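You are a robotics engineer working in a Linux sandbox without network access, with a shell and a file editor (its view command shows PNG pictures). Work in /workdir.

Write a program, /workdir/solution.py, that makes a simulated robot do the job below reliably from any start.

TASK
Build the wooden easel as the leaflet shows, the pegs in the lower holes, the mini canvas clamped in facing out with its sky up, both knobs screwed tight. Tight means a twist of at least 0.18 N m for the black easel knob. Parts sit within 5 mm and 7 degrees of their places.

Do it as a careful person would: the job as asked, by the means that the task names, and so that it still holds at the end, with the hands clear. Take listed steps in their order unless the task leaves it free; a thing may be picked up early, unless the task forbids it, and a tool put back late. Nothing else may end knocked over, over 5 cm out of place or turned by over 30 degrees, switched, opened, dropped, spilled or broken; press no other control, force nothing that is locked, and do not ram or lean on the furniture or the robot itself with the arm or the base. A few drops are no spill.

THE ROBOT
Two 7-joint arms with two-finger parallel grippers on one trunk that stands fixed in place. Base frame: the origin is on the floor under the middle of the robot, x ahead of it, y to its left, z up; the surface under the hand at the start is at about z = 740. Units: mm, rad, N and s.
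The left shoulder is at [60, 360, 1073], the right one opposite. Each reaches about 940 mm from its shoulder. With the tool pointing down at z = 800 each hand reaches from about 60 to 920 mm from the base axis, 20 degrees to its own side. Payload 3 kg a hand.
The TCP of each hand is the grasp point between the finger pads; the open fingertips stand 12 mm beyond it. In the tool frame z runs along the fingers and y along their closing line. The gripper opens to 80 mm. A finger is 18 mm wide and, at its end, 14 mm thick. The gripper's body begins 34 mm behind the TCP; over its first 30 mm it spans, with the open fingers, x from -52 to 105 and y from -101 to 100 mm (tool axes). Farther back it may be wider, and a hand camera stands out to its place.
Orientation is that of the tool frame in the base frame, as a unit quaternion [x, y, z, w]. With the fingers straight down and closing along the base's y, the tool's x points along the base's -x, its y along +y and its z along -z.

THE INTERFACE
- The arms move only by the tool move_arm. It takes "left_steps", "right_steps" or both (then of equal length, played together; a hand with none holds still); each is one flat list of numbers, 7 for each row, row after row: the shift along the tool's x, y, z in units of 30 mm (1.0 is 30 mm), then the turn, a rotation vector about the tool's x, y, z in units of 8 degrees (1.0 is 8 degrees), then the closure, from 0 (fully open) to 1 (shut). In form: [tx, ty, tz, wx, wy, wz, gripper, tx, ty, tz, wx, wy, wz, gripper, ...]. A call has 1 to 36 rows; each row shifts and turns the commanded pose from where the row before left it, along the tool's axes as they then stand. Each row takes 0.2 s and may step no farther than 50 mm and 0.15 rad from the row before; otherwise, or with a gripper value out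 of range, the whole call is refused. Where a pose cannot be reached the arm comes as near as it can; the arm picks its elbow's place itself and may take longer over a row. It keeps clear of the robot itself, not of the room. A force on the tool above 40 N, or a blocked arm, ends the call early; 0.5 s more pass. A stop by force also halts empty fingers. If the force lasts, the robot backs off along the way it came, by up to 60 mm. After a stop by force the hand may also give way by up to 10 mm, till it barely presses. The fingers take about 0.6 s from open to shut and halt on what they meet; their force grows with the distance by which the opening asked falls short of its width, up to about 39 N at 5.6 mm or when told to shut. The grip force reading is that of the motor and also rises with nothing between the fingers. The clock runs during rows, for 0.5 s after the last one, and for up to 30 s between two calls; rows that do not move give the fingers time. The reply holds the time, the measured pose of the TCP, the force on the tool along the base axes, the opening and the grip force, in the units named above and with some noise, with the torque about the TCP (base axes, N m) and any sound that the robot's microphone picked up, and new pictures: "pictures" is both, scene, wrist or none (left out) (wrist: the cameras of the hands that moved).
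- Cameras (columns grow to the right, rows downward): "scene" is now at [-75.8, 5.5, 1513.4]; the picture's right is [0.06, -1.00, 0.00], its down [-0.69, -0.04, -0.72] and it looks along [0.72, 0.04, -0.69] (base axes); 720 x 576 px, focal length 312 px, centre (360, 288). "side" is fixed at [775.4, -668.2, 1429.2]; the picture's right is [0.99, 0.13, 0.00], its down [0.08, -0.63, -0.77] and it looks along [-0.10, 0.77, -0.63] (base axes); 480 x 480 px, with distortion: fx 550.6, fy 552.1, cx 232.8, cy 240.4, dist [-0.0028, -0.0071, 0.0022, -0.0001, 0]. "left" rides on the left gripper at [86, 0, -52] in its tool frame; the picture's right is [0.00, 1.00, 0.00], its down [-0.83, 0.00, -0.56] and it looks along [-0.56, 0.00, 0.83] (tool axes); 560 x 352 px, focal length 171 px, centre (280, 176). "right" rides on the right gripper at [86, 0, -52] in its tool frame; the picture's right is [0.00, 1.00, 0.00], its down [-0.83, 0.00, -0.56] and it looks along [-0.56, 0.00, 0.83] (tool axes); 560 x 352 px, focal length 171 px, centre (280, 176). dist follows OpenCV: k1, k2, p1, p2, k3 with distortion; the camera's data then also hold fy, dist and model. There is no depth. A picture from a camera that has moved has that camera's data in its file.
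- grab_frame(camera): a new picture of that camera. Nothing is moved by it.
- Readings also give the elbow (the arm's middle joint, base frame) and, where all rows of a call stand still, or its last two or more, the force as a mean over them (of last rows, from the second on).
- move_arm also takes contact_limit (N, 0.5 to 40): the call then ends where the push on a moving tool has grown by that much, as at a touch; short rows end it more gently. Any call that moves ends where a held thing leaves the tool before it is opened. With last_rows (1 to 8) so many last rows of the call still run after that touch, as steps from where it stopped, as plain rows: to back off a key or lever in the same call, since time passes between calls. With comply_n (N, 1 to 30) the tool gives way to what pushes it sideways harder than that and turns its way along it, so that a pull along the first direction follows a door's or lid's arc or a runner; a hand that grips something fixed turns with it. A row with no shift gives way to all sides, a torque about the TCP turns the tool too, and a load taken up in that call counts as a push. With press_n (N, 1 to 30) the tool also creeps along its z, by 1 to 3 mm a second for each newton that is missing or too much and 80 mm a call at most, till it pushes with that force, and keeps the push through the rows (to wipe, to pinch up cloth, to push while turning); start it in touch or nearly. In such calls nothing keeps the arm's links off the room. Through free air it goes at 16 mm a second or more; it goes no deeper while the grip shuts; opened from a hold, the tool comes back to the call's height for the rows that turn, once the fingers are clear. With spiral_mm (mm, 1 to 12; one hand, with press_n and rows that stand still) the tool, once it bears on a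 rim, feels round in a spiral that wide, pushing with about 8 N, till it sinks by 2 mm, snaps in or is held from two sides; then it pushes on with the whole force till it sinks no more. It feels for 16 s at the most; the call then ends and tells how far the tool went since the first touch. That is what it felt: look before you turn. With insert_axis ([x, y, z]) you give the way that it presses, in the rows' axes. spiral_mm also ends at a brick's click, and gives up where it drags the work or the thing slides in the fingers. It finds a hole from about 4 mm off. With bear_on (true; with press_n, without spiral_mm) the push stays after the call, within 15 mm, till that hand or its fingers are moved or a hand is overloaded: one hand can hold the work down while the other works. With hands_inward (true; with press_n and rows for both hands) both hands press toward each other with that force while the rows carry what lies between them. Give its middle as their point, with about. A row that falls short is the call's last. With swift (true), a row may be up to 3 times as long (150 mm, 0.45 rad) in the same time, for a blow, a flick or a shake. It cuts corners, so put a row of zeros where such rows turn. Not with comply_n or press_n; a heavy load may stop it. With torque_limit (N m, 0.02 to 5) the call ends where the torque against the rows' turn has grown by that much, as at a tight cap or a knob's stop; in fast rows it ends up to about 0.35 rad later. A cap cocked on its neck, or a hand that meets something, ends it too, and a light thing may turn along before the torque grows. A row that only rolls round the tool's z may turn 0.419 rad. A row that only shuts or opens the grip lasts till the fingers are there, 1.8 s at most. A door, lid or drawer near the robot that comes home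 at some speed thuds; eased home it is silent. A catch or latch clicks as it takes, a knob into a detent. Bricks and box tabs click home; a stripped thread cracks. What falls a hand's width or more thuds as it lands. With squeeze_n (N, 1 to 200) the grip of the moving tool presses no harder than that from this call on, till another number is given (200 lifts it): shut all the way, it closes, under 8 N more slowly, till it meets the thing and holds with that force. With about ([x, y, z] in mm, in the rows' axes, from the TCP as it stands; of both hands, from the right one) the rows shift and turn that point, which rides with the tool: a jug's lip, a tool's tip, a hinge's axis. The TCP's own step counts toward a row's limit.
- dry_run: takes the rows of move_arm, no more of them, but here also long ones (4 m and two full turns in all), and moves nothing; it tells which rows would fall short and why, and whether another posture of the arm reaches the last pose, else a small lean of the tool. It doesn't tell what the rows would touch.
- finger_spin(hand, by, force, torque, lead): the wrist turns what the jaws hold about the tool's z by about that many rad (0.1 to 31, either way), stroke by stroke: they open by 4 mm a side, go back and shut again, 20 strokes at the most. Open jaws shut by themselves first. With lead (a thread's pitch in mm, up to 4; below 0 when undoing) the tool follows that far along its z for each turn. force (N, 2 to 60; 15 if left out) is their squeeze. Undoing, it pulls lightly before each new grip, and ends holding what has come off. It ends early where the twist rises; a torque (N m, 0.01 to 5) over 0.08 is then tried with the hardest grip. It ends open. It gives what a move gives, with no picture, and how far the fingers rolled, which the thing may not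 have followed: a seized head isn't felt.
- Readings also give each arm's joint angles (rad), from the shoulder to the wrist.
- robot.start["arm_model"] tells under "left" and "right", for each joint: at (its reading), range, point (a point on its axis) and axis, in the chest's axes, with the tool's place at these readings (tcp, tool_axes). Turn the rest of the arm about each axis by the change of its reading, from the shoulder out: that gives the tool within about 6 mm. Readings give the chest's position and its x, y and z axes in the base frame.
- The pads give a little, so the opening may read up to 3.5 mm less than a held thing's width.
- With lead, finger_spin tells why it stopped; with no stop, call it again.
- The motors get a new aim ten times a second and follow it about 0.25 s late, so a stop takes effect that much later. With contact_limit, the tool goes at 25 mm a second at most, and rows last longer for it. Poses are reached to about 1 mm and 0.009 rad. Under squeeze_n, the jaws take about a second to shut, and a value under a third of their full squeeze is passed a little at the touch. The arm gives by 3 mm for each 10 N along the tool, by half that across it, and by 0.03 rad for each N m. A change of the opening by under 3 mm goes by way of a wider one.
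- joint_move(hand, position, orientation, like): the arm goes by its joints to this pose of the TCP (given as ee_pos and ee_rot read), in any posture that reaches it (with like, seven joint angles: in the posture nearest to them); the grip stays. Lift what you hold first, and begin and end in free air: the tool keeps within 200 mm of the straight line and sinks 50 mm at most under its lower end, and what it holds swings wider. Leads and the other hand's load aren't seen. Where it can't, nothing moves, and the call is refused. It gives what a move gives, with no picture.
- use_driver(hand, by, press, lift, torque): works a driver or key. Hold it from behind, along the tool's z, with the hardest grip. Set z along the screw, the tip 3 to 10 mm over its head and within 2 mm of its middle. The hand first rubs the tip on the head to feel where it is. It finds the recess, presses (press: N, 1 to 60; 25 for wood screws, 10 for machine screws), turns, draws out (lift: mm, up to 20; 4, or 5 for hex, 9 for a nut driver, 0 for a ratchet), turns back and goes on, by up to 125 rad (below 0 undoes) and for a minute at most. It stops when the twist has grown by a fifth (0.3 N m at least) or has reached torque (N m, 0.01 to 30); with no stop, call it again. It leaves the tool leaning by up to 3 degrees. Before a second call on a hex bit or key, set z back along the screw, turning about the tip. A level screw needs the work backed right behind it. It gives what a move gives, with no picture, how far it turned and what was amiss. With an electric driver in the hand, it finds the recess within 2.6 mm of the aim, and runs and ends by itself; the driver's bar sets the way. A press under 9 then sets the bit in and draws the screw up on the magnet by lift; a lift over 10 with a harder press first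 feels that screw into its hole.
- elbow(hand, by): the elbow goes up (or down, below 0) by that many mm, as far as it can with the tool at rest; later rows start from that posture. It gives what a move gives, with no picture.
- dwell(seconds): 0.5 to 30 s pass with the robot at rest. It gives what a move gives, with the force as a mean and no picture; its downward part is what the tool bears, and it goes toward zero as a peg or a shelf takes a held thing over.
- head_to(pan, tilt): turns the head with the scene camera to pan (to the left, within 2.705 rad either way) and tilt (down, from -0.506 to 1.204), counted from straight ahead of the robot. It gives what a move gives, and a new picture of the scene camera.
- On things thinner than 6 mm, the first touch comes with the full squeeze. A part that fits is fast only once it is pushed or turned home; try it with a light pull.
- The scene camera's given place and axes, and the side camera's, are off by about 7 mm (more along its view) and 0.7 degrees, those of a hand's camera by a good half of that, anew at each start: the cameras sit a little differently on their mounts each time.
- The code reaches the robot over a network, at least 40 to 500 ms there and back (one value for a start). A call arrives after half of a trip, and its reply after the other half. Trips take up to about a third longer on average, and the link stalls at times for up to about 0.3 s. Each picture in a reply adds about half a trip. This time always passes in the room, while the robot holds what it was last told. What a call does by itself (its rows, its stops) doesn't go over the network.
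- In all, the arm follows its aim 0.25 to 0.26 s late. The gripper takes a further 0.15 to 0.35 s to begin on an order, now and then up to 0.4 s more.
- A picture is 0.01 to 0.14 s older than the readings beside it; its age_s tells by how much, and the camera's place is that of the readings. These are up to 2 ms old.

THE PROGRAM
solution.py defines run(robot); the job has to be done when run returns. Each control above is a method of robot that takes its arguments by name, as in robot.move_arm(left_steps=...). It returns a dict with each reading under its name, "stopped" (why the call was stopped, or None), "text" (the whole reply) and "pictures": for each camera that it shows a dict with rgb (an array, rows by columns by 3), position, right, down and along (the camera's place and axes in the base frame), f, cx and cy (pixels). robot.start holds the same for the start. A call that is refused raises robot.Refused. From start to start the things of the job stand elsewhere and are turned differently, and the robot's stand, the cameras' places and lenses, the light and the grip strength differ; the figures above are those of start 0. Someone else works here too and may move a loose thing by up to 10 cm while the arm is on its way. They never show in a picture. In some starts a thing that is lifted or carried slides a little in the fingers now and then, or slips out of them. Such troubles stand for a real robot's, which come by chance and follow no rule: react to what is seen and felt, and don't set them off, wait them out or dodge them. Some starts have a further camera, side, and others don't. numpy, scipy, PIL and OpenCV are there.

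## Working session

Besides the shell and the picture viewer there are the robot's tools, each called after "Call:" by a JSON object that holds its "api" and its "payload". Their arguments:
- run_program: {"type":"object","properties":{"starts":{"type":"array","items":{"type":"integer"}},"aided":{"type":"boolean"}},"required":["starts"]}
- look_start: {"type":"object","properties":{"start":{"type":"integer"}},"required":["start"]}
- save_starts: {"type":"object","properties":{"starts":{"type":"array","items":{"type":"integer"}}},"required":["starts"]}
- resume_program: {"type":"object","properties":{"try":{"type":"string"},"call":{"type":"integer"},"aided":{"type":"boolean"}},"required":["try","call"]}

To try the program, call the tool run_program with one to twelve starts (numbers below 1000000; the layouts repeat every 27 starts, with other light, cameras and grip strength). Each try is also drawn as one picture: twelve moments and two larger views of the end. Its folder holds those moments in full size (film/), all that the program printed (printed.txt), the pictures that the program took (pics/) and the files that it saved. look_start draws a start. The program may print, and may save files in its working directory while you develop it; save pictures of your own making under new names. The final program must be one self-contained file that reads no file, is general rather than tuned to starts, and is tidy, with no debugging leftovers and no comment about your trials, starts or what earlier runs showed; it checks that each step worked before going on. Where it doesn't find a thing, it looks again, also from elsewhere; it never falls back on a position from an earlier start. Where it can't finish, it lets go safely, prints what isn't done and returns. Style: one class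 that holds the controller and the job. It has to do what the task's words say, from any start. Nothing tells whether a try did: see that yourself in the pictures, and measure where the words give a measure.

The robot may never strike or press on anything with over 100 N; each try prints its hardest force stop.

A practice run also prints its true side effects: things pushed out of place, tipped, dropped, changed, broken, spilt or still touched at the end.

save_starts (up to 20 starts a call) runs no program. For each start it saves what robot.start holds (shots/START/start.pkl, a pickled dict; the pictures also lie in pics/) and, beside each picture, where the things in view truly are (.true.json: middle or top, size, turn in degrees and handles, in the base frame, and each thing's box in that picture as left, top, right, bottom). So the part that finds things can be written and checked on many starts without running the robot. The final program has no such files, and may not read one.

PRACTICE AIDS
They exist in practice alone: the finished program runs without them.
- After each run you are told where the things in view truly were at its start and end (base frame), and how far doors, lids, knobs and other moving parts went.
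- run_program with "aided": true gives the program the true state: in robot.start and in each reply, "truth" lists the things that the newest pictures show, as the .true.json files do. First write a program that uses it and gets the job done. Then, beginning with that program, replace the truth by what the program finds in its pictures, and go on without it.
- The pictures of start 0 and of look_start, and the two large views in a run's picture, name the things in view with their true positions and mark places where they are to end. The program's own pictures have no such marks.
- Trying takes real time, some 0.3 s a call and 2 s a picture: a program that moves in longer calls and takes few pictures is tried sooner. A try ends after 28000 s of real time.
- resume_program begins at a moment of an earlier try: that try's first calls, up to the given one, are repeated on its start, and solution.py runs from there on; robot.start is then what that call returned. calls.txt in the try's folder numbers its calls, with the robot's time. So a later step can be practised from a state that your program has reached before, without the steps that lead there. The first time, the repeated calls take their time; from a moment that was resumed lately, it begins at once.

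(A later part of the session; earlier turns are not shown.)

```bash
cd /workdir && cat src/a_math.py src/b_parts.py src/c_looks.py
```

```text
import copy
import itertools
from types import SimpleNamespace

import cv2
import numpy as np
from scipy.spatial.transform import Rotation

# ---------------------------------------------------------------- poses (4 x 4, mm)

X, Y, Z = np.eye(3)


def unit(v):
    v = np.asarray(v, float)
    return v / np.linalg.norm(v, axis=-1, keepdims=True)


def pose(position=(0, 0, 0), rotation=np.eye(3)):
    T = np.eye(4)
    T[:3, :3], T[:3, 3] = rotation, position
    return T


def shift(x=0, y=0, z=0):
    return pose((x, y, z))


def turn(axis, degrees):
    return pose(rotation=Rotation.from_rotvec(unit(axis) * np.radians(degrees)).as_matrix())


def twist(v):
    """The pose given by a shift and a rotation vector."""
    return pose(v[:3], Rotation.from_rotvec(v[3:]).as_matrix())


def inverse(T):
    return pose(-T[:3, :3].T @ T[:3, 3], T[:3, :3].T)


def apply(T, points):
    return np.asarray(points, float) @ T[:3, :3].T + T[:3, 3]


def moved(T, by):
    """T shifted along the base axes."""
    return pose(T[:3, 3] + by, T[:3, :3])


def rotvec(R):
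    return Rotation.from_matrix(R).as_rotvec()


def apart(A, B):
    """Distance (mm) and angle (degrees) between two poses."""
    angle = np.linalg.norm(rotvec(A[:3, :3].T @ B[:3, :3]))
    return np.linalg.norm(A[:3, 3] - B[:3, 3]), np.degrees(angle)


def heading(T):
    return np.degrees(np.arctan2(T[1, 0], T[0, 0]))


def between(A, B, step, degrees):
    """Evenly spaced poses from just after A up to B."""
    distance, angle = apart(A, B)
    n = int(max(1, np.ceil(distance / step), np.ceil(angle / degrees)))
    spin = rotvec(A[:3, :3].T @ B[:3, :3])
    return [pose(A[:3, 3] + t * (B[:3, 3] - A[:3, 3]),
                 A[:3, :3] @ Rotation.from_rotvec(t * spin).as_matrix())
            for t in np.arange(1, n + 1) / n]


DOWN = turn(Y, 180)     # the tool with its fingers straight down


# ---------------------------------------------------------------- boxes

def box(low, high, frame=np.eye(4)):
    """A box as its middle's pose and its half sizes."""
    low, high = np.array(low, float), np.array(high, float)
    return frame @ pose((low + high) / 2), np.abs(high - low) / 2


def placed(T, boxes):
    return [(T @ middle, half) for middle, half in boxes]


def box_gaps(A, a, B, b):
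    """Gaps between pairs of boxes along their best separating axis."""
    R = np.einsum('nji,njk->nik', A[:, :3, :3], B[:, :3, :3])
    t = np.einsum('nji,nj->ni', A[:, :3, :3], B[:, :3, 3] - A[:, :3, 3])
    own = np.broadcast_to(np.eye(3), R.shape)
    other = R.transpose(0, 2, 1)
    crossed = np.cross(own[:, :, None], other[:, None]).reshape(-1, 9, 3)
    axes = np.concatenate([own, other, crossed], 1)
    length = np.linalg.norm(axes, axis=2)
    gaps = (np.abs(axes @ t[..., None]) - np.abs(axes) @ a[..., None]
            - np.abs(axes @ R) @ b[..., None])[..., 0]
    return np.where(length > 1e-3, gaps / np.maximum(length, 1e-3), -np.inf).max(1)


def point_gaps(points, boxes):
    """Distances from points (..., 3) to each of the boxes."""
    B, half = map(np.array, zip(*boxes))
    origin = np.einsum('bji,bj->bi', B[:, :3, :3], B[:, :3, 3])
    local = points @ B[:, :3, :3].transpose(1, 0, 2).reshape(3, -1)
    out = np.abs(local.reshape(points.shape[:-1] + origin.shape) - origin) - half
    return np.linalg.norm(np.maximum(out, 0), axis=-1) + np.minimum(out.max(-1), 0)


def clearance(frames, body, obstacles, far=40.0):
    """For each of the frames, the least gap between the body's boxes and the obstacles."""
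    frames = np.asarray(frames).reshape(-1, 4, 4)
    least = np.full(len(frames), far)
    if not body or not obstacles:
        return least
    A, a = map(np.array, zip(*body))
    B, b = map(np.array, zip(*obstacles))
    A = frames[:, None] @ A
    near = point_gaps(A[..., :3, 3], obstacles) - np.linalg.norm(a, axis=1)[:, None] < far
    k, i, j = np.nonzero(near)
    np.minimum.at(least, k, box_gaps(A[k, i], a[i], B[j], b[j]))
    return least


# ---------------------------------------------------------------- the arms

def arm_from_model(model, chest):
    axes = unit(model['axis']) @ chest[:3, :3].T
    low, high = np.array(model['range']).T
    return SimpleNamespace(
        at=np.array(model['at']), low=low, high=high, axes=axes,
        skew=np.array([np.cross(np.eye(3), axis) for axis in axes]),
        points=apply(chest, model['point']),
        tool=chest @ pose(model['tcp'], np.array(model['tool_axes']).T))


def forward(arm, Q):
    """Tool poses, joint points and joint axes for the postures Q (n x 7)."""
    angle = (np.atleast_2d(Q) - arm.at)[..., None, None]
    steps = np.zeros(angle.shape[:2] + (4, 4))
    steps[..., :3, :3] = (np.eye(3) + np.sin(angle) * arm.skew
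                          + (1 - np.cos(angle)) * (arm.skew @ arm.skew))
    steps[..., :3, 3] = arm.points - (steps[..., :3, :3] @ arm.points[..., None])[..., 0]
    steps[..., 3, 3] = 1
    for i in range(1, 7):
        steps[:, i] = steps[:, i - 1] @ steps[:, i]
    points = (steps[..., :3, :3] @ arm.points[..., None])[..., 0] + steps[..., :3, 3]
    axes = (steps[..., :3, :3] @ arm.axes[..., None])[..., 0]
    return steps[:, 6] @ arm.tool, points, axes


def joint_room(arm, Q):
    """How far the postures are from the nearest joint limit or from a stretched elbow."""
    room = np.minimum(Q - arm.low, arm.high - Q)
    return np.minimum(room.min(-1), Q[..., 3] - STRETCHED)


STRETCHED = 0.47    # the elbow's reading at which the arm is longest


def solve(arm, targets, Q, rounds=40, ease=0.0):
    """Damped least squares from the postures Q; ease pulls them away from the joint limits."""
    Q = np.array(np.atleast_2d(Q), float)
    targets = np.broadcast_to(targets, (len(Q), 4, 4))
    low = np.where(np.arange(7) == 3, STRETCHED, arm.low)
    middle, span = (low + arm.high) / 2, (arm.high - low) / 2
    for i in range(rounds):
        tools, points, axes = forward(arm, Q)
        error = np.c_[(targets[:, :3, 3] - tools[:, :3, 3]) / 300,
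                      rotvec(targets[:, :3, :3] @ tools[:, :3, :3].transpose(0, 2, 1))]
        reached = np.linalg.norm(error, axis=1) < 1.5e-3
        easing = ease and i < rounds - 10
        if reached.all() and not easing:
            break
        J = np.concatenate([np.cross(axes, tools[:, None, :3, 3] - points) / 300, axes], 2)
        pull = -ease * ((Q - middle) / span) ** 3 if easing else 0 * Q
        error = error - np.einsum('nij,ni->nj', J, pull)
        normal = J.transpose(0, 2, 1) @ J + 1e-3 * np.eye(6)
        step = pull + (J @ np.linalg.solve(normal, error[..., None]))[..., 0]
        step *= np.minimum(1, 0.4 / (np.abs(step).max(1, keepdims=True) + 1e-9))
        Q = np.clip(Q + step, low, arm.high)
    return Q, reached


def link_spheres(arm, Q):
    """Middles (n x m x 3) and radii of spheres that cover the arm up to the flange."""
    tools, points, axes = forward(arm, Q)
    shoulder, elbow, wrist, across = points[:, 1], points[:, 3], points[:, 5], axes[:, 5]
    tcp, z = tools[:, :3, 3], tools[:, :3, 2]
    spheres = [(0.5 * (shoulder + elbow), 85), (elbow, 110)]
    spheres += [(wrist + t * (elbow - wrist), 85) for t in (0.75, 0.55)]
    spheres += [(wrist + t * (elbow - wrist) + side * across, 55)
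                for t in (0.35, 0.17, 0) for side in (-75, 0, 75)]
    spheres += [(tcp - back * z, radius) for back, radius in ((135, 48), (165, 48), (200, 52), (240, 52))]
    return np.stack([s[0] for s in spheres], 1), np.array([s[1] for s in spheres], float)


def finger_boxes(opening):
    boxes = []
    for side in (1, -1):
        pad = opening / 2
        boxes.append(box((-9, side * pad, -6), (9, side * (pad + 14), 12)))
        boxes.append(box((-10, side * (pad + 1), -16), (10, side * (pad + 20), -6)))
        boxes.append(box((-10.5, side * (pad + 1), -34), (10.5, side * (pad + 26), -16)))
    return boxes


PALM = [box((-22, -102, -70), (22, 102, -34)), box((-32, -102, -112), (32, 102, -70)),
        box((76, -14, -88), (114, 14, -50)), box((25, -6, -100), (80, 6, -72)),
        box((-53, -14, -86), (-22, 14, -46)), box((-30, -90, -135), (30, 90, -105))]


# ---------------------------------------------------------------- the parts
# Each part has its own frame: x along its length, its front towards -y, z = 0 at its foot.

RAIL = shift(0, 12, 56.4) @ turn(X, -10)    # the top of the base's rail; z runs up the uprights
SOCKET = 30.0                               # depth of the rail's sockets
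SIDES = (60, -60)                           # where the uprights stand along the rail
PEG_HOLE = 62 - SOCKET                      # heights above the rail ...
LEDGE_SEAT = PEG_HOLE + 7
CANVAS_SEAT = LEDGE_SEAT + 16
CLAMP_SEAT = CANVAS_SEAT + 127 - 7
CROWN_SEAT = 236 - SOCKET
KNOB_SEAT = CROWN_SEAT + 12

BLOCKS = {
    'base': [box((-120, -80, 0), (120, 80, 16)), box((-110, -20, -44), (110, 20, 0), RAIL)],
    'upright': [box((-8, -8, 0), (8, 8, 230)), box((-5.5, -5.5, 0), (5.5, 5.5, 236))],
    'trough': [box((-100, -2, 0), (100, 34, 14)), box((-100, -34, 0), (100, 34, 4)),
               box((-100, -34, 0), (100, -28.5, 14))],
    'ledge': [box((-110, -26.5, 0), (110, 26.5, 16)), box((-110, -26.5, 0), (110, -18.5, 23))],
    'clamp': [box((-82, -26.5, 7), (82, 26.5, 23)), box((-82, -26.5, 0), (82, -18.5, 23))],
    'crown': [box((-85, -12, 0), (85, 12, 12))],
    'canvas': [box((-89, -8, 0), (89, 8, 127))],
    'block': [box((-90, -20, 0), (90, 20, 32))],
    'stand': [box((-60, -40, 0), (60, 40, 12)), box((-60, 10, 0), (60, 20, 34)),
              box((-60, -20, 0), (60, -10, 34))],
    'peg': [], 'knob': [],
}
RODS = {    # radius, bottom and top of what is round about a part's z
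    'upright': [(3, 236, 260)], 'peg': [(3, 0, 28), (7, 28, 48)], 'knob': [(7.5, 0, 6), (13.4, 6, 20)],
}
SOLIDS = {kind: boxes + [box((-r, -r, low), (r, r, high)) for r, low, high in RODS.get(kind, ())]
          for kind, boxes in BLOCKS.items()}
CORES = {kind: boxes + [box((-0.72 * r, -0.72 * r, low), (0.72 * r, 0.72 * r, high), turn(Z, angle))
                        for r, low, high in RODS.get(kind, ()) for angle in (0, 45)]
         for kind, boxes in BLOCKS.items()}


def loop(points):
    points = np.array(points, float)
    return list(zip(points, np.roll(points, -1, 0)))


def loft(*loops):
    """The edges of polygons with equally many corners, and those that join them."""
    joins = [pair for a, b in zip(loops, loops[1:]) for pair in zip(np.array(a), np.array(b))]
    return sum(map(loop, loops), joins)


def profile(length, corners):
    return loft(*[[(x, y, z) for y, z in corners] for x in (-length / 2, length / 2)])


def slab(length, width, height):
    return profile(length, [(-width / 2, 0), (width / 2, 0), (width / 2, height), (-width / 2, height)])


def square(size, x, y, z):
    return [(x + a * size / 2, y + b * size / 2, z) for a, b in ((1, 1), (-1, 1), (-1, -1), (1, -1))]


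def circle(radius, frame):
    angles = np.arange(12) * np.pi / 6
    return loop(apply(frame, 1.02 * radius * np.c_[np.cos(angles), np.sin(angles), 0 * angles]))


def slots(y, *heights):
    return [edge for x in SIDES for z in heights for edge in loop(square(17.5, x, y, z))]


EDGES = {
    'base': slab(240, 160, 16) + [apply(RAIL, edge) for edge in (
        profile(220, [(-20, -44.5), (20, -37.5), (20, 0), (-20, 0)])
        + loop(square(16.8, 60, 0, 0)) + loop(square(16.8, -60, 0, 0)))],
    'upright': loft(square(16, 0, 0, 0), square(16, 0, 0, 230), square(11, 0, 0, 236)) + [
        edge for y in (-8, 8) for z in (62, 84) for edge in circle(3.3, shift(0, y, z) @ turn(X, 90))],
    'trough': slots(16, 0, 14) + profile(200, [
        (-34, 0), (34, 0), (34, 14), (-2, 14), (-2, 4), (-28.5, 4), (-28.5, 14), (-34, 14)]),
    'ledge': slots(9.5, 0, 16) + profile(220, [
        (-26.5, 0), (26.5, 0), (26.5, 16), (-18.5, 16), (-18.5, 23), (-26.5, 23)]),
    'clamp': slots(9.5, 7, 23) + profile(164, [
        (-26.5, 0), (-18.5, 0), (-18.5, 7), (26.5, 7), (26.5, 23), (-26.5, 23)]),
    'crown': slab(170, 24, 12) + [edge for x in SIDES for z in (0, 12) for edge in circle(4, shift(x, 0, z))],
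    'canvas': slab(178, 16, 127),
    'block': slab(180, 40, 32) + circle(3.75, shift(-68, 0, 32)) + circle(3.75, shift(-23, 0, 32)),
    'stand': profile(120, [(-40, 0), (40, 0), (40, 12), (20, 12), (20, 34), (10, 34), (10, 12),
                           (-10, 12), (-10, 34), (-20, 34), (-20, 12), (-40, 12)]),
    'peg': [], 'knob': [],
}


def edge_points(kind, eye, spacing):
    """Points on a part's edges, as seen from eye, with the edges' directions."""
    edges = list(EDGES[kind])
    for radius, low, high in RODS.get(kind, ()):
        toward = np.degrees(np.arctan2(eye[1], eye[0]))
        aside = np.degrees(np.arccos(min(1, radius / np.hypot(*eye[:2]))))
        edges += [apply(turn(Z, toward + side * aside), [(radius, 0, low), (radius, 0, high)])
                  for side in (1, -1)]
        for z, faces in ((low, eye[2] < low), (high, eye[2] > high)):
            edges += [(a, b) for a, b in circle(radius, shift(z=z))
                      if faces or (a + b)[:2] @ eye[:2] > 2 * radius ** 2]
    start, end = np.array(edges, float).transpose(1, 0, 2)
    counts = np.ceil(np.linalg.norm(end - start, axis=1) / spacing).astype(int)
    edge = np.repeat(np.arange(len(counts)), counts)
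    along = (np.arange(len(edge)) - (np.cumsum(counts) - counts)[edge] + 0.5) / counts[edge]
    return start[edge] + along[:, None] * (end - start)[edge], unit(end - start)[edge]


def lattice(boxes, counts=(2, 2, 2), inset=0.0):
    """Points spread through the boxes; by default their corners."""
    grid = np.array(list(itertools.product(*[np.linspace(-1, 1, n) for n in counts])))
    return np.concatenate([apply(middle, grid * np.maximum(half - inset, 0)) for middle, half in boxes])


def grown(boxes, by):
    return [(middle, half + by) for middle, half in boxes]


def hidden(eye, points, boxes):
    """Whether one of the boxes lies between the eye and each of the points."""
    blocked = np.zeros(len(points), bool)
    for middle, half in boxes:
        origin = (eye - middle[:3, 3]) @ middle[:3, :3]
        rays = middle[:3, :3].T @ (points - eye).T + 1e-9
        first, second = (-half - origin)[:, None] / rays, (half - origin)[:, None] / rays
        enter, leave = np.minimum(first, second).max(0), np.maximum(first, second).min(0)
        blocked |= (enter < leave) & (enter < 1) & (enter > 0)
    return blocked


# ---------------------------------------------------------------- how the parts look

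COLOUR = {'base': 'wood', 'upright': 'wood', 'ledge': 'wood', 'crown': 'wood', 'block': 'wood',
          'stand': 'wood', 'trough': 'teal', 'clamp': 'dark', 'peg': 'dark', 'knob': 'black',
          'canvas': 'thing'}


def resting(frame, length, width, height, turns=(0, 180), colour=None):
    """A way to lie on the table: the part's frame, and a level section to look for."""
    return SimpleNamespace(frames=[turn(Z, angle) @ frame for angle in turns],
                           length=length, width=width, height=height, colour=colour)


RESTS = {
    'base': [resting(shift(), 240, 160, 14)],
    'upright': [resting(shift(118, 0, 8) @ turn(Y, -90) @ turn(Z, roll), 236, 16, 12) for roll in (0, 90)],
    'trough': [resting(shift(), 200, 68, 10)],
    'ledge': [resting(shift(), 220, 53, 14)],
    'clamp': [resting(shift(), 164, 53, 20)],
    'crown': [resting(shift(), 170, 24, 10, [0])],
    'block': [resting(shift(), 180, 40, 28)],
    'canvas': [resting(shift(z=z), 178, 16, z + 126, colour='white') for z in (12, 0)],
    'peg': [resting(shift(), 14, 14, 40, [0])],
    'knob': [resting(shift(z=z), 26, 26, z + 17, [0]) for z in (32, 0)],
}


def ramp(values, start, end):
    return np.clip((values - start) / (end - start), 0, 1)


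def tones(image):
    """Red and blue against green, and the brightness, all as logarithms."""
    red, green, blue = np.log(cv2.GaussianBlur(image, (0, 0), 0.7) + 10).transpose(2, 0, 1)
    return np.dstack([red - green, blue - green, green])


def colour_maps(tone):
    """How well each pixel fits each kind of surface, from its tones relative to the table's."""
    a, b, light = tone.transpose(2, 0, 1)
    warm, red = a - b, a + 0.72 * b
    thing = ramp(np.hypot(a, b), 0.08, 0.15)
    grey = thing * ramp(warm, 0.7, 0.5) * ramp(np.abs(red), 0.14, 0.08)
    return {'thing': thing, 'teal': ramp(a, -0.15, -0.3),
            'wood': ramp(warm, 0.35, 0.5) * ramp(red, 0.11, 0.05) * ramp(red, -0.25, -0.18),
            'dark': ramp(warm, 0.25, 0.45) * ramp(red, 0.05, 0.11),
            'black': grey * ramp(light, 0.2, -0.1), 'white': grey * ramp(light, -0.1, 0.2)}


def read(image, pixels, how=cv2.INTER_LINEAR):
    pixels = np.atleast_2d(pixels).astype(np.float32)
    shape = pixels.shape[:-1]
    if pixels.size == 0:
        return np.zeros(shape + image.shape[2:], np.float32)
    values = cv2.remap(image, pixels.reshape(len(pixels), -1, 2), None, how, borderMode=cv2.BORDER_REPLICATE)
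    return values.reshape(shape + image.shape[2:])


def contrast(image, pixels, normals, reach):
    """Offsets along the normals, in half pixels, and the strength of an edge at each."""
    offsets = np.arange(-reach - 0.5, reach + 0.75, 0.5)
    line = pixels[:, None] + offsets[:, None] * normals[:, None]
    aside = normals[:, None, ::-1] * (0.8, -0.8)
    colours = sum(read(image, line + k * aside, cv2.INTER_CUBIC) for k in (-1, 0, 1)) / 3
    change = np.linalg.norm(colours[:, 2:] - colours[:, :-2], axis=2)
    return offsets[1:-1], change / (colours.mean((1, 2))[:, None] + 40)


def nearest_edge(offsets, strength):
    """For each line of strengths, the place of its likeliest peak and the peak's height."""
    before, at, after = strength[:, :-2], strength[:, 1:-1], strength[:, 2:]
    merit = (at >= before) * (at > after) * np.sqrt(at) * np.exp(-(offsets[1:-1] / offsets[-1]) ** 2)
    best = np.arange(len(at)), merit.argmax(1)
    before, at, after = before[best], at[best], after[best]
    place = offsets[1:-1][best[1]] + 0.25 * (before - after) / np.minimum(before - 2 * at + after, -1e-6)
    return np.where(merit[best] > 0, place, 0), np.where(merit[best] > 0, at, 0)


def rectangles(evidence, length, width, count):
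    """Column, row and angle of the rectangles that are most filled and least surrounded."""
    rows, columns = evidence.shape
    size = int(np.hypot(rows, columns))
    inner = np.round([length, width]).astype(int) | 1
    outer = inner + 8
    found = []
    for angle in range(0, 180, 3 if length > 1.2 * width else 180):
        M = cv2.getRotationMatrix2D((columns / 2, rows / 2), angle, 1)
        M[:, 2] += (size - columns) / 2, (size - rows) / 2
        turned = cv2.warpAffine(evidence, M, (size, size))
        inside, around = (cv2.boxFilter(turned, -1, tuple(map(int, k)), normalize=False) for k in (inner, outer))
        score = inside / inner.prod() - (around - inside) / (outer.prod() - inner.prod())
        for _ in range(count):
            _, best, _, at = cv2.minMaxLoc(score)
            found.append((best, *cv2.invertAffineTransform(M) @ (*at, 1), angle))
            cv2.rectangle(score, np.subtract(at, outer // 2), np.add(at, outer // 2), -1, -1)
    kept = []
    for score, column, row, angle in sorted(found, reverse=True):
        if score > 0.2 and all(np.hypot(column - c, row - r) > 0.25 * length + 4 for c, r, _ in kept):
            kept.append((column, row, angle))
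    return kept[:count]
```

```bash
cd /workdir && cat src/m_motion.py
```

```text
HANDS = ('left', 'right')
OTHER = {'left': 'right', 'right': 'left'}
OUTWARD = {'left': 1, 'right': -1}
CELL, GRID_CORNER, GRID_SIZE = 2.0, np.array([440.0, -640.0]), (330, 770)    # the map of the table
HOVER = 45.0        # how far from a grip the hand waits


class Trouble(Exception):
    pass


class Easel:
    def __init__(self, robot):
        self.robot = robot
        start = robot.start
        chest = pose(start['chest position'], np.array(start['chest axes']).T)
        self.arm = {hand: arm_from_model(start['arm_model'][hand], chest) for hand in HANDS}
        self.note(start)
        self.aim = dict(self.tool)
        self.opening = dict.fromkeys(HANDS, 80.0)
        self.held = dict.fromkeys(HANDS)
        self.parts = {}
        self.table = 740.0
        self.room = []
        self.mounting = dict.fromkeys(HANDS, shift())
        self.table_tone = {}

    # ------------------------------------------------------------ readings and rows

    def note(self, reply):
        self.reply = reply
        self.tool = {hand: pose(reply[hand + '_ee_pos'],
                                Rotation.from_quat(reply[hand + '_ee_rot']).as_matrix())
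                     for hand in HANDS}
        self.joints = {hand: np.array(reply[hand + '_joint angles']) for hand in HANDS}
        self.width = {hand: reply[hand + '_grip_width'] for hand in HANDS}
        self.force = {hand: np.array(reply[hand + '_ft_force']) for hand in HANDS}
        return reply

    def drive(self, hand, poses, **options):
        """Runs the tool through the poses, one row each. Tells whether it got to the end."""
        for first in range(0, len(poses), 36):
            rows, at = [], self.aim[hand]
            for T in poses[first:first + 36]:
                step, at = inverse(at) @ T, T
                rows += [*step[:3, 3] / 30, *np.degrees(rotvec(step[:3, :3])) / 8,
                         1 - self.opening[hand] / 80]
            steps = {hand + '_steps': [float(value) for value in rows]}
            reply = self.note(self.robot.move_arm(pictures='none', **steps, **options))
            distance, angle = apart(self.tool[hand], at)
            arrived = not reply['stopped'] and distance < 6 and angle < 4
            self.aim[hand] = at if arrived and 'press_n' not in options else self.tool[hand]
            if not arrived:
                return False
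        return True

    def line(self, hand, goal, step=20, degrees=5, **options):
        return self.drive(hand, between(self.aim[hand], goal, step, degrees), **options)

    def settle(self, hand, goal, tolerance=0.5):
        """Steps on till the measured pose, not just the commanded one, is at the goal."""
        for _ in range(3):
            distance, angle = apart(self.tool[hand], goal)
            if distance < tolerance and angle < 0.3:
                break
            self.aim[hand] = self.tool[hand]
            self.line(hand, goal)

    def fingers(self, hand, opening, **options):
        self.opening[hand] = float(np.clip(opening, 0, 80))
        self.drive(hand, [self.aim[hand]], **options)

    # ------------------------------------------------------------ planning

    def solids(self, part):
        return placed(part.pose, SOLIDS[part.kind])

    def obstacles(self, hand, but=()):
        """Everything on the table, the room around it and the other arm."""
        parts = self.known([*but, self.held[hand]])
        return self.room + [solid for part in parts for solid in self.solids(part)] + self.arm_boxes(OTHER[hand])

    def arm_boxes(self, hand):
        middles, radii = link_spheres(self.arm[hand], self.joints[hand])
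        boxes = [(pose(middle), np.full(3, 0.85 * r)) for middle, r in zip(middles[0], radii)]
        return boxes + placed(self.tool[hand], PALM + finger_boxes(self.width[hand]))

    def tabletop(self):
        return [box((480, -1500, self.table - 200), (1400, 900, self.table))]

    def body(self, hand):
        part = self.held[hand]
        if part is None:
            return PALM + finger_boxes(self.opening[hand])
        return PALM + finger_boxes(self.width[hand]) + placed(part.in_tool, SOLIDS[part.kind])

    def link_gaps(self, hand, Q, obstacles):
        middles, radii = link_spheres(self.arm[hand], Q)
        return (point_gaps(middles, obstacles).min(-1) - radii).min(-1)

    def postures(self, hand, targets):
        """For each target, postures that reach it, and how much joint room each has."""
        arm, targets = self.arm[hand], np.asarray(targets).reshape(-1, 4, 4)
        seeds = np.array([[0, 0.4, 0, 1.8, wrist, 1.0, roll]
                          for wrist in (-1.8, 0, 1.8) for roll in (-2.6, -0.8, 1.0)])
        Q = np.tile(seeds, (len(targets), 1, 1))
        way = targets[:, :3, 3] - 200 * targets[:, :3, 2] - arm.points[1]
        Q[..., 0] = (np.arctan2(way[:, 1], way[:, 0]) * arm.axes[0, 2])[:, None]
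        Q, reached = solve(arm, np.repeat(targets, len(seeds), 0), Q.reshape(-1, 7), 45, 0.12)
        room = np.where(reached, joint_room(arm, Q), -1)
        obstacles = self.obstacles(hand) + self.tabletop()
        room[reached] = np.minimum(room[reached], self.link_gaps(hand, Q[reached], obstacles) / 25)
        return Q.reshape(len(targets), -1, 7), room.reshape(len(targets), -1)

    def follow(self, hand, paths, start):
        """The postures that the arm goes through along each path, and whether it can."""
        arm, length = self.arm[hand], max(map(len, paths))
        poses = np.array([path + path[-1:] * (length - len(path)) for path in paths])
        Q, track = np.broadcast_to(start, (len(paths), 7)), []
        possible = np.ones(len(paths), bool)
        for i in range(length):
            after, reached = solve(arm, poses[:, i], Q, 8)
            possible &= reached & (np.abs(after - Q).max(1) < 0.7)
            Q = after
            track.append(Q)
        return poses, np.stack(track, 1), possible

    def route(self, hand, goal, then=(), step=35):
        """Rows through free air to the goal, from which the arm can go on through `then`."""
        arm, start, now = self.arm[hand], self.aim[hand], self.joints[hand]
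        Q, room = self.postures(hand, [goal])
        ends = []
        for i in np.argsort(np.abs(Q[0] - now).sum(1)):
            if room[0, i] > 0 and all(np.abs(Q[0, i] - q).max() > 0.8 for q in ends):
                ends.append(Q[0, i])
        swings = [[start, goal]]
        for q in ends[:3]:
            stations = forward(arm, now + np.linspace(0, 1, 5)[1:-1, None] * (q - now))[0]
            swings.append([start, *stations, goal])
        paths, costs = [], []
        top = max(start[2, 3], goal[2, 3])
        for swing, lift, pull in itertools.product(swings, (0, 50, 110, 180, 260), (0, 0.6)):
            corners = []
            for T in (start, goal):
                rise = top + lift - T[2, 3]
                inward = unit((arm.points[1] - T[:3, 3]) * (1, 1, 0))
                corners.append(T[:3, 3] + rise * (Z + pull * inward))
            stations = [pose(at, T[:3, :3]) for at, T in zip(np.linspace(*corners, len(swing)), swing)]
            path = [start]
            for T in stations + [goal]:
                if max(apart(path[-1], T)) > 0.01:
                    path += between(path[-1], T, step, 7)
            paths.append(path[1:] or [goal])
            costs.append(len(path) + 2 * pull)
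        tail = [goal]
        for T in then:
            tail += between(tail[-1], T, 30, 7)
        poses, track, possible = self.follow(hand, paths, now)
        after = self.follow(hand, [tail] * len(paths), track[:, -1])
        possible &= after[2]
        obstacles, body = self.obstacles(hand) + self.tabletop(), self.body(hand)
        needed = min(12, clearance([start, goal], body, obstacles).min() - 1.5)
        best = None
        for k in np.nonzero(possible)[0]:
            n = len(paths[k])
            gaps = clearance(poses[k, :n], body, obstacles)
            links = self.link_gaps(hand, track[k, :n], obstacles)
            if gaps.min() < needed or links.min() < min(0, links[0] - 1):
                continue
            room = joint_room(arm, np.r_[track[k, n // 4:], after[1][k]]).min()
            cost = (costs[k] + 0.5 * np.maximum(30 - np.minimum(gaps, links + 15), 0).sum()
                    + 150 * max(0.3 - room, 0))
            if best is None or cost < best[0]:
                best = cost, paths[k]

    def travel(self, hand, goal, then=(), step=35):
        path = self.route(hand, goal, then, step)
        if path is None:
            raise Trouble('no way for the %s hand' % hand)
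        if not self.drive(hand, path):
            raise Trouble('the %s hand was stopped on its way' % hand)

    def rest(self, hand):
        """Puts the arm out of the way, in its plain posture."""
        goal = shift(430, 430 * OUTWARD[hand], self.table + 330) @ DOWN
        if apart(self.aim[hand], goal)[0] < 5:
            return
        self.travel(hand, goal)
        posture = solve(self.arm[hand], goal, [0, 0, 0, 2.2, 0, 1.0, 0])[0][0]
        if np.abs(posture - self.joints[hand]).max() > 0.3:
            self.note(self.robot.joint_move(
                hand=hand, position=goal[:3, 3].tolist(), like=posture.tolist(),
                orientation=Rotation.from_matrix(goal[:3, :3]).as_quat().tolist()))

    def ease(self, hand, tools, opening, but):
        """The cost of standing at each of the tool poses; infinite where the hand cannot."""
        body = PALM + finger_boxes(opening)
        gaps = np.minimum(clearance(tools, body, self.obstacles(hand, but)),
                          clearance(tools, body, self.tabletop()) * 8)
        costs = np.where(gaps > 1, 4 * np.maximum(10 - gaps, 0), np.inf)
        free = np.isfinite(costs)
        if free.any():
            room = self.postures(hand, np.array(tools)[free])[1].max(1)
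            costs[free] += np.where(room > 0.03, 150 * np.maximum(0.35 - room, 0), np.inf)
        return costs

    def rehearse(self, hand, part, grip, way):
        """Whether the arm finds a way to the grip and, with the part, on along the given poses."""
        trial = copy.copy(self)
        for name in ('aim', 'joints', 'opening', 'width', 'held'):
            setattr(trial, name, dict(getattr(self, name)))
        trial.opening[hand] = trial.width[hand] = grip.opening
        at = part.pose @ grip.pose
        path = trial.route(hand, at @ shift(0, 0, -HOVER), [at])
        if path is None:
            return False
        lifted = moved(at, grip.lift * Z)
        path += between(path[-1], at, 20, 5) + between(at, lifted, 20, 5)
        track, possible = trial.follow(hand, [path], self.joints[hand])[1:]
        trial.aim[hand], trial.joints[hand] = lifted, track[0, -1]
        trial.held[hand], part.in_tool = part, inverse(grip.pose)
        tools = [T @ grip.pose for T in way]
        return possible[0] and trial.route(hand, tools[0], tools[1:]) is not None

    def choose(self, part, grips, ways, hands=HANDS):
        """The best hand, grip and way; a way lists the part's poses from free air to its place."""
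        options = []
        for hand in hands:
            taking = np.array([grip.cost for grip in grips], float)
            for opening in {grip.opening for grip in grips}:
                alike = [i for i, grip in enumerate(grips) if grip.opening == opening]
                taking[alike] += self.ease(hand, [part.pose @ grips[i].pose for i in alike], opening, [part])
            for i in np.argsort(taking)[:10]:
                if np.isfinite(taking[i]):
                    grip = grips[i]
                    tools = [way[end] @ grip.pose for end in (0, -1) for way in ways]
                    placing = self.ease(hand, tools, grip.opening, [part]).reshape(2, -1).max(0)
                    options += [(taking[i] + cost, hand, grip, way)
                                for cost, way in zip(placing, ways) if np.isfinite(cost)]
        for _, hand, grip, way in sorted(options, key=lambda option: option[0])[:12]:
            if self.rehearse(hand, part, grip, way):
                return hand, grip, way
        return None
```

```bash
cd /workdir && cat src/n_vision.py
```

```text
    # ------------------------------------------------------------ pictures

    def look(self, hand):
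        return self.view_of(hand, self.robot.grab_frame(camera=hand)['pictures'][hand])

    def view_of(self, hand, picture):
        axes = Rotation.from_matrix(np.c_[picture['right'], picture['down'], picture['along']])
        view = SimpleNamespace(
            hand=hand, given=pose(picture['position'], axes.as_matrix()), f=picture['f'],
            centre=np.array([picture['cx'], picture['cy']]) - 0.5, image=picture['rgb'].astype(np.float32),
            arms=self.arm_boxes(OTHER[hand])
            + placed(self.tool[hand], grown(PALM[:1] + finger_boxes(self.width[hand]), 1.5)))
        tone = tones(view.image)
        if hand not in self.table_tone:
            spots = lattice([box((520, -600, self.table), (950, 700, self.table))], (25, 70, 1))
            found = read(tone, self.project(view, spots[self.in_sight(view, spots, view.arms)]))
            alike = np.linalg.norm(found[:, None, :2] - found[:, :2], axis=2) < 0.05
            self.table_tone[hand] = np.median(found[alike[alike.sum(1).argmax()]], 0)
        tone -= self.table_tone[hand]
        table = np.hypot(tone[..., 0], tone[..., 1]) < 0.06
        if table.mean() > 0.1:
            tone[..., 2] -= np.median(tone[table, 2])
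        view.colours = colour_maps(tone)
        return view

    def camera(self, view):
        return view.given @ self.mounting[view.hand]

    def project(self, view, points):
        local = apply(inverse(self.camera(view)), points)
        return view.centre + view.f * local[:, :2] / np.maximum(local[:, 2:], 1e-3)

    def in_sight(self, view, points, blockers):
        pixels = self.project(view, points)
        seen = ((pixels > 2) & (pixels < np.array(view.image.shape[1::-1]) - 3)).all(1)
        seen[seen] = ~hidden(self.camera(view)[:3, 3], points[seen], blockers)
        return seen

    def cover(self, view, boxes):
        """The pixels that the boxes fill."""
        mask, camera = np.zeros(view.image.shape[:2], np.uint8), self.camera(view)
        for solid in boxes:
            points = lattice([solid], (4, 4, 4))
            points = points[(points - camera[:3, 3]) @ camera[:3, 2] > 5]
            if len(points):
                cv2.fillConvexPoly(mask, cv2.convexHull(self.project(view, points).round().astype(np.int32)), 1)
        return mask

    def known(self, but=()):
        return [part for part in self.parts.values()
                if part.pose is not None and not any(part is other for other in but)]

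    def blockers(self, view, part):
        """What may hide the part in this view."""
        eye = self.camera(view)[:3, 3]
        boxes = view.arms + [solid for other in self.known([part])
                             for solid in placed(other.pose, grown(CORES[other.kind], -0.4))]
        points = apply(part.pose, lattice(SOLIDS[part.kind]))
        rays = np.linspace(eye, points.mean(0), 12)
        spread = np.linalg.norm(points - points.mean(0), axis=1).max() * np.linspace(0, 1, 12)
        near = (point_gaps(rays, boxes).T < spread + np.linalg.norm(rays[1] - eye)).any(1)
        return list(itertools.compress(boxes, near))

    # ------------------------------------------------------------ fitting the parts to the pictures

    def traces(self, views, parts):
        """The points on the parts' edges that each view should show."""
        traces = []
        for view, part in itertools.product(views, parts):
            eye = apply(inverse(part.pose), self.camera(view)[:3, 3])
            distance = point_gaps(eye, SOLIDS[part.kind]).min()
            points, directions = edge_points(part.kind, eye, max(1.2, 2.5 * distance / view.f))
            seen = ~hidden(eye, points, grown(CORES[part.kind], -0.4))
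            seen[seen] = self.in_sight(view, apply(part.pose, points[seen]), self.blockers(view, part))
            if seen.sum() > 3:
                traces.append(SimpleNamespace(view=view, part=part, points=points[seen],
                                              directions=directions[seen]))
        return traces

    def measure(self, traces, freedoms, reach):
        """Edge strengths across the traces, and how far each freedom would move them (pixels)."""
        strengths, effects = [], []
        for trace in traces:
            view, camera = trace.view, self.camera(trace.view)
            points = apply(trace.part.pose, trace.points)
            pixels = self.project(view, points)
            ahead = self.project(view, apply(trace.part.pose, trace.points + trace.directions))
            normals = unit((ahead - pixels + 1e-9)[:, ::-1] * (1, -1))
            offsets, strength = contrast(view.image, pixels, normals, reach)
            depth = (points - camera[:3, 3]) @ camera[:3, 2]
            slope = np.c_[view.f * normals, -((pixels - view.centre) * normals).sum(1)] / depth[:, None]
            slope = slope @ camera[:3, :3].T
            columns = [np.zeros((len(points), 0))]
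            for freedom in freedoms:
                if freedom.hand:
                    sign, frame = -(freedom.hand == view.hand), camera
                else:
                    sign, frame = any(trace.part is part for part in freedom.parts), freedom.frame
                lever = np.cross(points - frame[:3, 3], slope)
                columns.append(sign * np.c_[slope @ frame[:3, :3], lever @ frame[:3, :3]] * freedom.spread)
            strengths.append(strength)
            effects.append(np.hstack(columns))
        return offsets, np.concatenate(strengths), np.concatenate(effects)

    def freedom(self, parts, frame, shifts, degrees, hand=None):
        """Lets the parts, or a hand's camera, move by about so much along and about frame's axes."""
        return SimpleNamespace(parts=parts, frame=frame, hand=hand, used=np.zeros(6),
                               spread=np.r_[shifts, np.radians(degrees)].astype(float))

    def sliding(self, parts, mm, degrees):
        """The freedom of things that stand on the table."""
        middle = apply(parts[0].pose, SOLIDS[parts[0].kind][0][0][:3, 3])
        return self.freedom(parts, pose(middle), (mm, mm, 0), (0, 0, degrees))

    def use(self, freedom, amounts):
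        freedom.used += amounts
        step = twist(amounts * freedom.spread)
        if freedom.hand:
            self.mounting[freedom.hand] = self.mounting[freedom.hand] @ step
        for part in freedom.parts:
            part.pose = freedom.frame @ step @ inverse(freedom.frame) @ part.pose

    def scan(self, traces, freedom):
        """Tries a grid over the three weightiest motions of a freedom, and takes the best."""
        offsets, strength, effect = self.measure(traces, [freedom], 10)
        sizes = np.sqrt((effect ** 2).sum(0) / max(1, effect.any(1).sum()))
        axes = [np.zeros(1)] * 6
        for i in np.argsort(-sizes)[:3]:
            half = int(min(7, np.ceil(3 * sizes[i])))
            axes[i] = np.arange(-half, half + 1) * 2.5 / max(half, 1)
        trials = np.array(list(itertools.product(*axes)))
        rows = np.nonzero(effect.any(1))[0]
        rows = rows[::len(rows) // 900 + 1]
        index = np.clip(np.round(2 * (trials @ effect[rows].T - offsets[0])), 0, len(offsets) - 1).astype(int)
        merit = np.sqrt(np.minimum(strength, 0.5))[rows, index].sum(1)
        self.use(freedom, trials[np.argmax(merit * (1 - 0.006 * ((trials + freedom.used) ** 2).sum(1)))])

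    def fit(self, views, freedoms, parts=(), scan=()):
        """Moves the parts and cameras till their edges lie on those in the pictures.

        Freedoms given under scan are first searched coarsely."""
        parts = {id(part): part for group in (parts, *(f.parts for f in freedoms)) for part in group}
        traces = self.traces(views, parts.values())
        if not traces:
            return
        for freedom in scan:
            self.scan(traces, freedom)
        for reach in (2.5, 2, 2, 1.5, 1.5):
            offsets, strength, effect = self.measure(traces, freedoms, reach)
            miss, height = nearest_edge(offsets, strength)
            weight = ramp(height, 0.02, 0.15) / (1 + (3 * miss / reach) ** 2)
            used = np.concatenate([freedom.used for freedom in freedoms])
            amounts = np.linalg.solve(effect.T @ (weight[:, None] * effect) + np.eye(len(used)),
                                      effect.T @ (weight * miss) - used)
            for freedom, amount in zip(freedoms, amounts.reshape(-1, 6)):
                self.use(freedom, amount)

    def support(self, views, part):
        """How well the views bear out the part at its pose: the share of it that shows in the
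        right colour, the share of its edges that are found, and how many pixels of edge there are."""
        bulk = max(CORES[part.kind], key=lambda solid: solid[1].prod())
        points = apply(part.pose, lattice([bulk], (7, 3, 7), 2.5))
        colours = []
        for view in views:
            seen = points[self.in_sight(view, points, self.blockers(view, part))]
            colours += list(read(view.colours[COLOUR[part.kind]], self.project(view, seen)))
        traces = self.traces(views, [part])
        if not traces or len(colours) < 8:
            return SimpleNamespace(colour=0.0, edges=0.0, count=0)
        miss, height = nearest_edge(*self.measure(traces, [], 2)[:2])
        found = ramp(height, 0.02, 0.1) * ramp(np.abs(miss), 1.3, 0.6)
        return SimpleNamespace(colour=np.mean(colours), edges=found.mean(), count=len(found))

    # ------------------------------------------------------------ finding the parts

    def overhead(self, view, image, height):
        """An image of the view laid on the grid of the table at a height; -1 where it shows nothing."""
        inward = inverse(self.camera(view))
        plane = np.c_[CELL * inward[:3, :2], apply(inward, (*GRID_CORNER, self.table + height))]
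        lens = np.array([[view.f, 0, view.centre[0]], [0, view.f, view.centre[1]], [0, 0, 1]])
        laid = cv2.warpPerspective(image, lens @ plane, GRID_SIZE, borderValue=-1,
                                   flags=cv2.INTER_NEAREST | cv2.WARP_INVERSE_MAP)
        columns, rows = np.meshgrid(*map(np.arange, GRID_SIZE), sparse=True)
        return np.where(plane[2, 0] * columns + plane[2, 1] * rows + plane[2, 2] > 10, laid, -1)

    def layers(self, views, colour, height, boxes):
        """For each view, how well each cell of the grid fits the colour; -1 where it is hidden."""
        return np.array([self.overhead(view, np.where(
            self.cover(view, grown(view.arms, 2.5) + boxes), -1, view.colours[colour]), height)
            for view in views], np.float32)

    def map_table(self, views):
        """Which cells of the grid show bare table, and which lie within the table's outline."""
        layers = self.layers(views, 'thing', 1, [])
        bare = ((layers >= 0) & (layers < 0.3)).any(0).astype(np.uint8)
        _, labels, sizes, _ = cv2.connectedComponentsWithStats(cv2.erode(bare, np.ones((5, 5))))
        largest = labels == 1 + np.argmax(sizes[1:, cv2.CC_STAT_AREA])
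        outline = cv2.convexHull(cv2.findNonZero(largest.astype(np.uint8)))
        self.on_table = cv2.dilate(cv2.fillConvexPoly(0 * bare, outline, 1), np.ones((5, 5)))
        self.bare = bare * self.on_table

    def guesses(self, views, part, rest):
        """Poses in which the part may be lying in this way."""
        boxes = [solid for other in self.known([part]) for solid in grown(self.solids(other), 1.5)
                 if lattice([solid])[:, 2].max() > self.table + rest.height - 6]
        layers = self.layers(views, rest.colour or COLOUR[part.kind], rest.height, boxes)
        seen = layers >= 0
        mean = (layers * seen).sum(0) / (seen.sum(0) + 0.1)
        evidence = (mean + np.minimum(mean, np.where(seen, layers, 1).min(0))) / 2 * self.on_table
        places = rectangles(evidence.astype(np.float32), rest.length / CELL, rest.width / CELL, 3)
        return [shift(*(GRID_CORNER + CELL * np.array([column, row])), self.table) @ turn(Z, angle) @ frame
                for column, row, angle in places for frame in rest.frames]

    def best_of(self, views, part, poses, mm, degrees):
        """Fits the part from each of the poses and keeps the one that the views bear out best."""
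        others = [solid for other in self.known([part]) for solid in self.solids(other)]
        results = []
        for part.pose in poses:
            if clearance(part.pose, SOLIDS[part.kind], others)[0] > -2 * mm - 2:
                freedom = self.sliding([part], mm, degrees)
                self.fit(views, [freedom], scan=[freedom])
                seen = self.support(views, part)
                results.append((seen.colour * seen.edges * seen.count / (seen.count + 20), part.pose))
                DEBUG(part, seen)
        merit, part.pose = max(results, key=lambda result: result[0], default=(0, None))
        return merit

    def search(self, views, part):
        poses = [T for rest in RESTS[part.kind] for T in self.guesses(views, part, rest)]
        merit = self.best_of(views, part, poses, 2.5, 1.5)
        if merit < 0.25:
            part.pose = None
        return merit

    def calibrate(self, views, scan):
        """Finds how the cameras sit on the hands, together with the places of the known parts."""
        cameras = [self.freedom([], None, (4, 4, 6), (0.5, 0.5, 0.5), hand) for hand in HANDS]
        places = [self.sliding([part], 3, 2) for part in self.known()]
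        self.fit(views, cameras + places, scan=(cameras + places) * scan)
```

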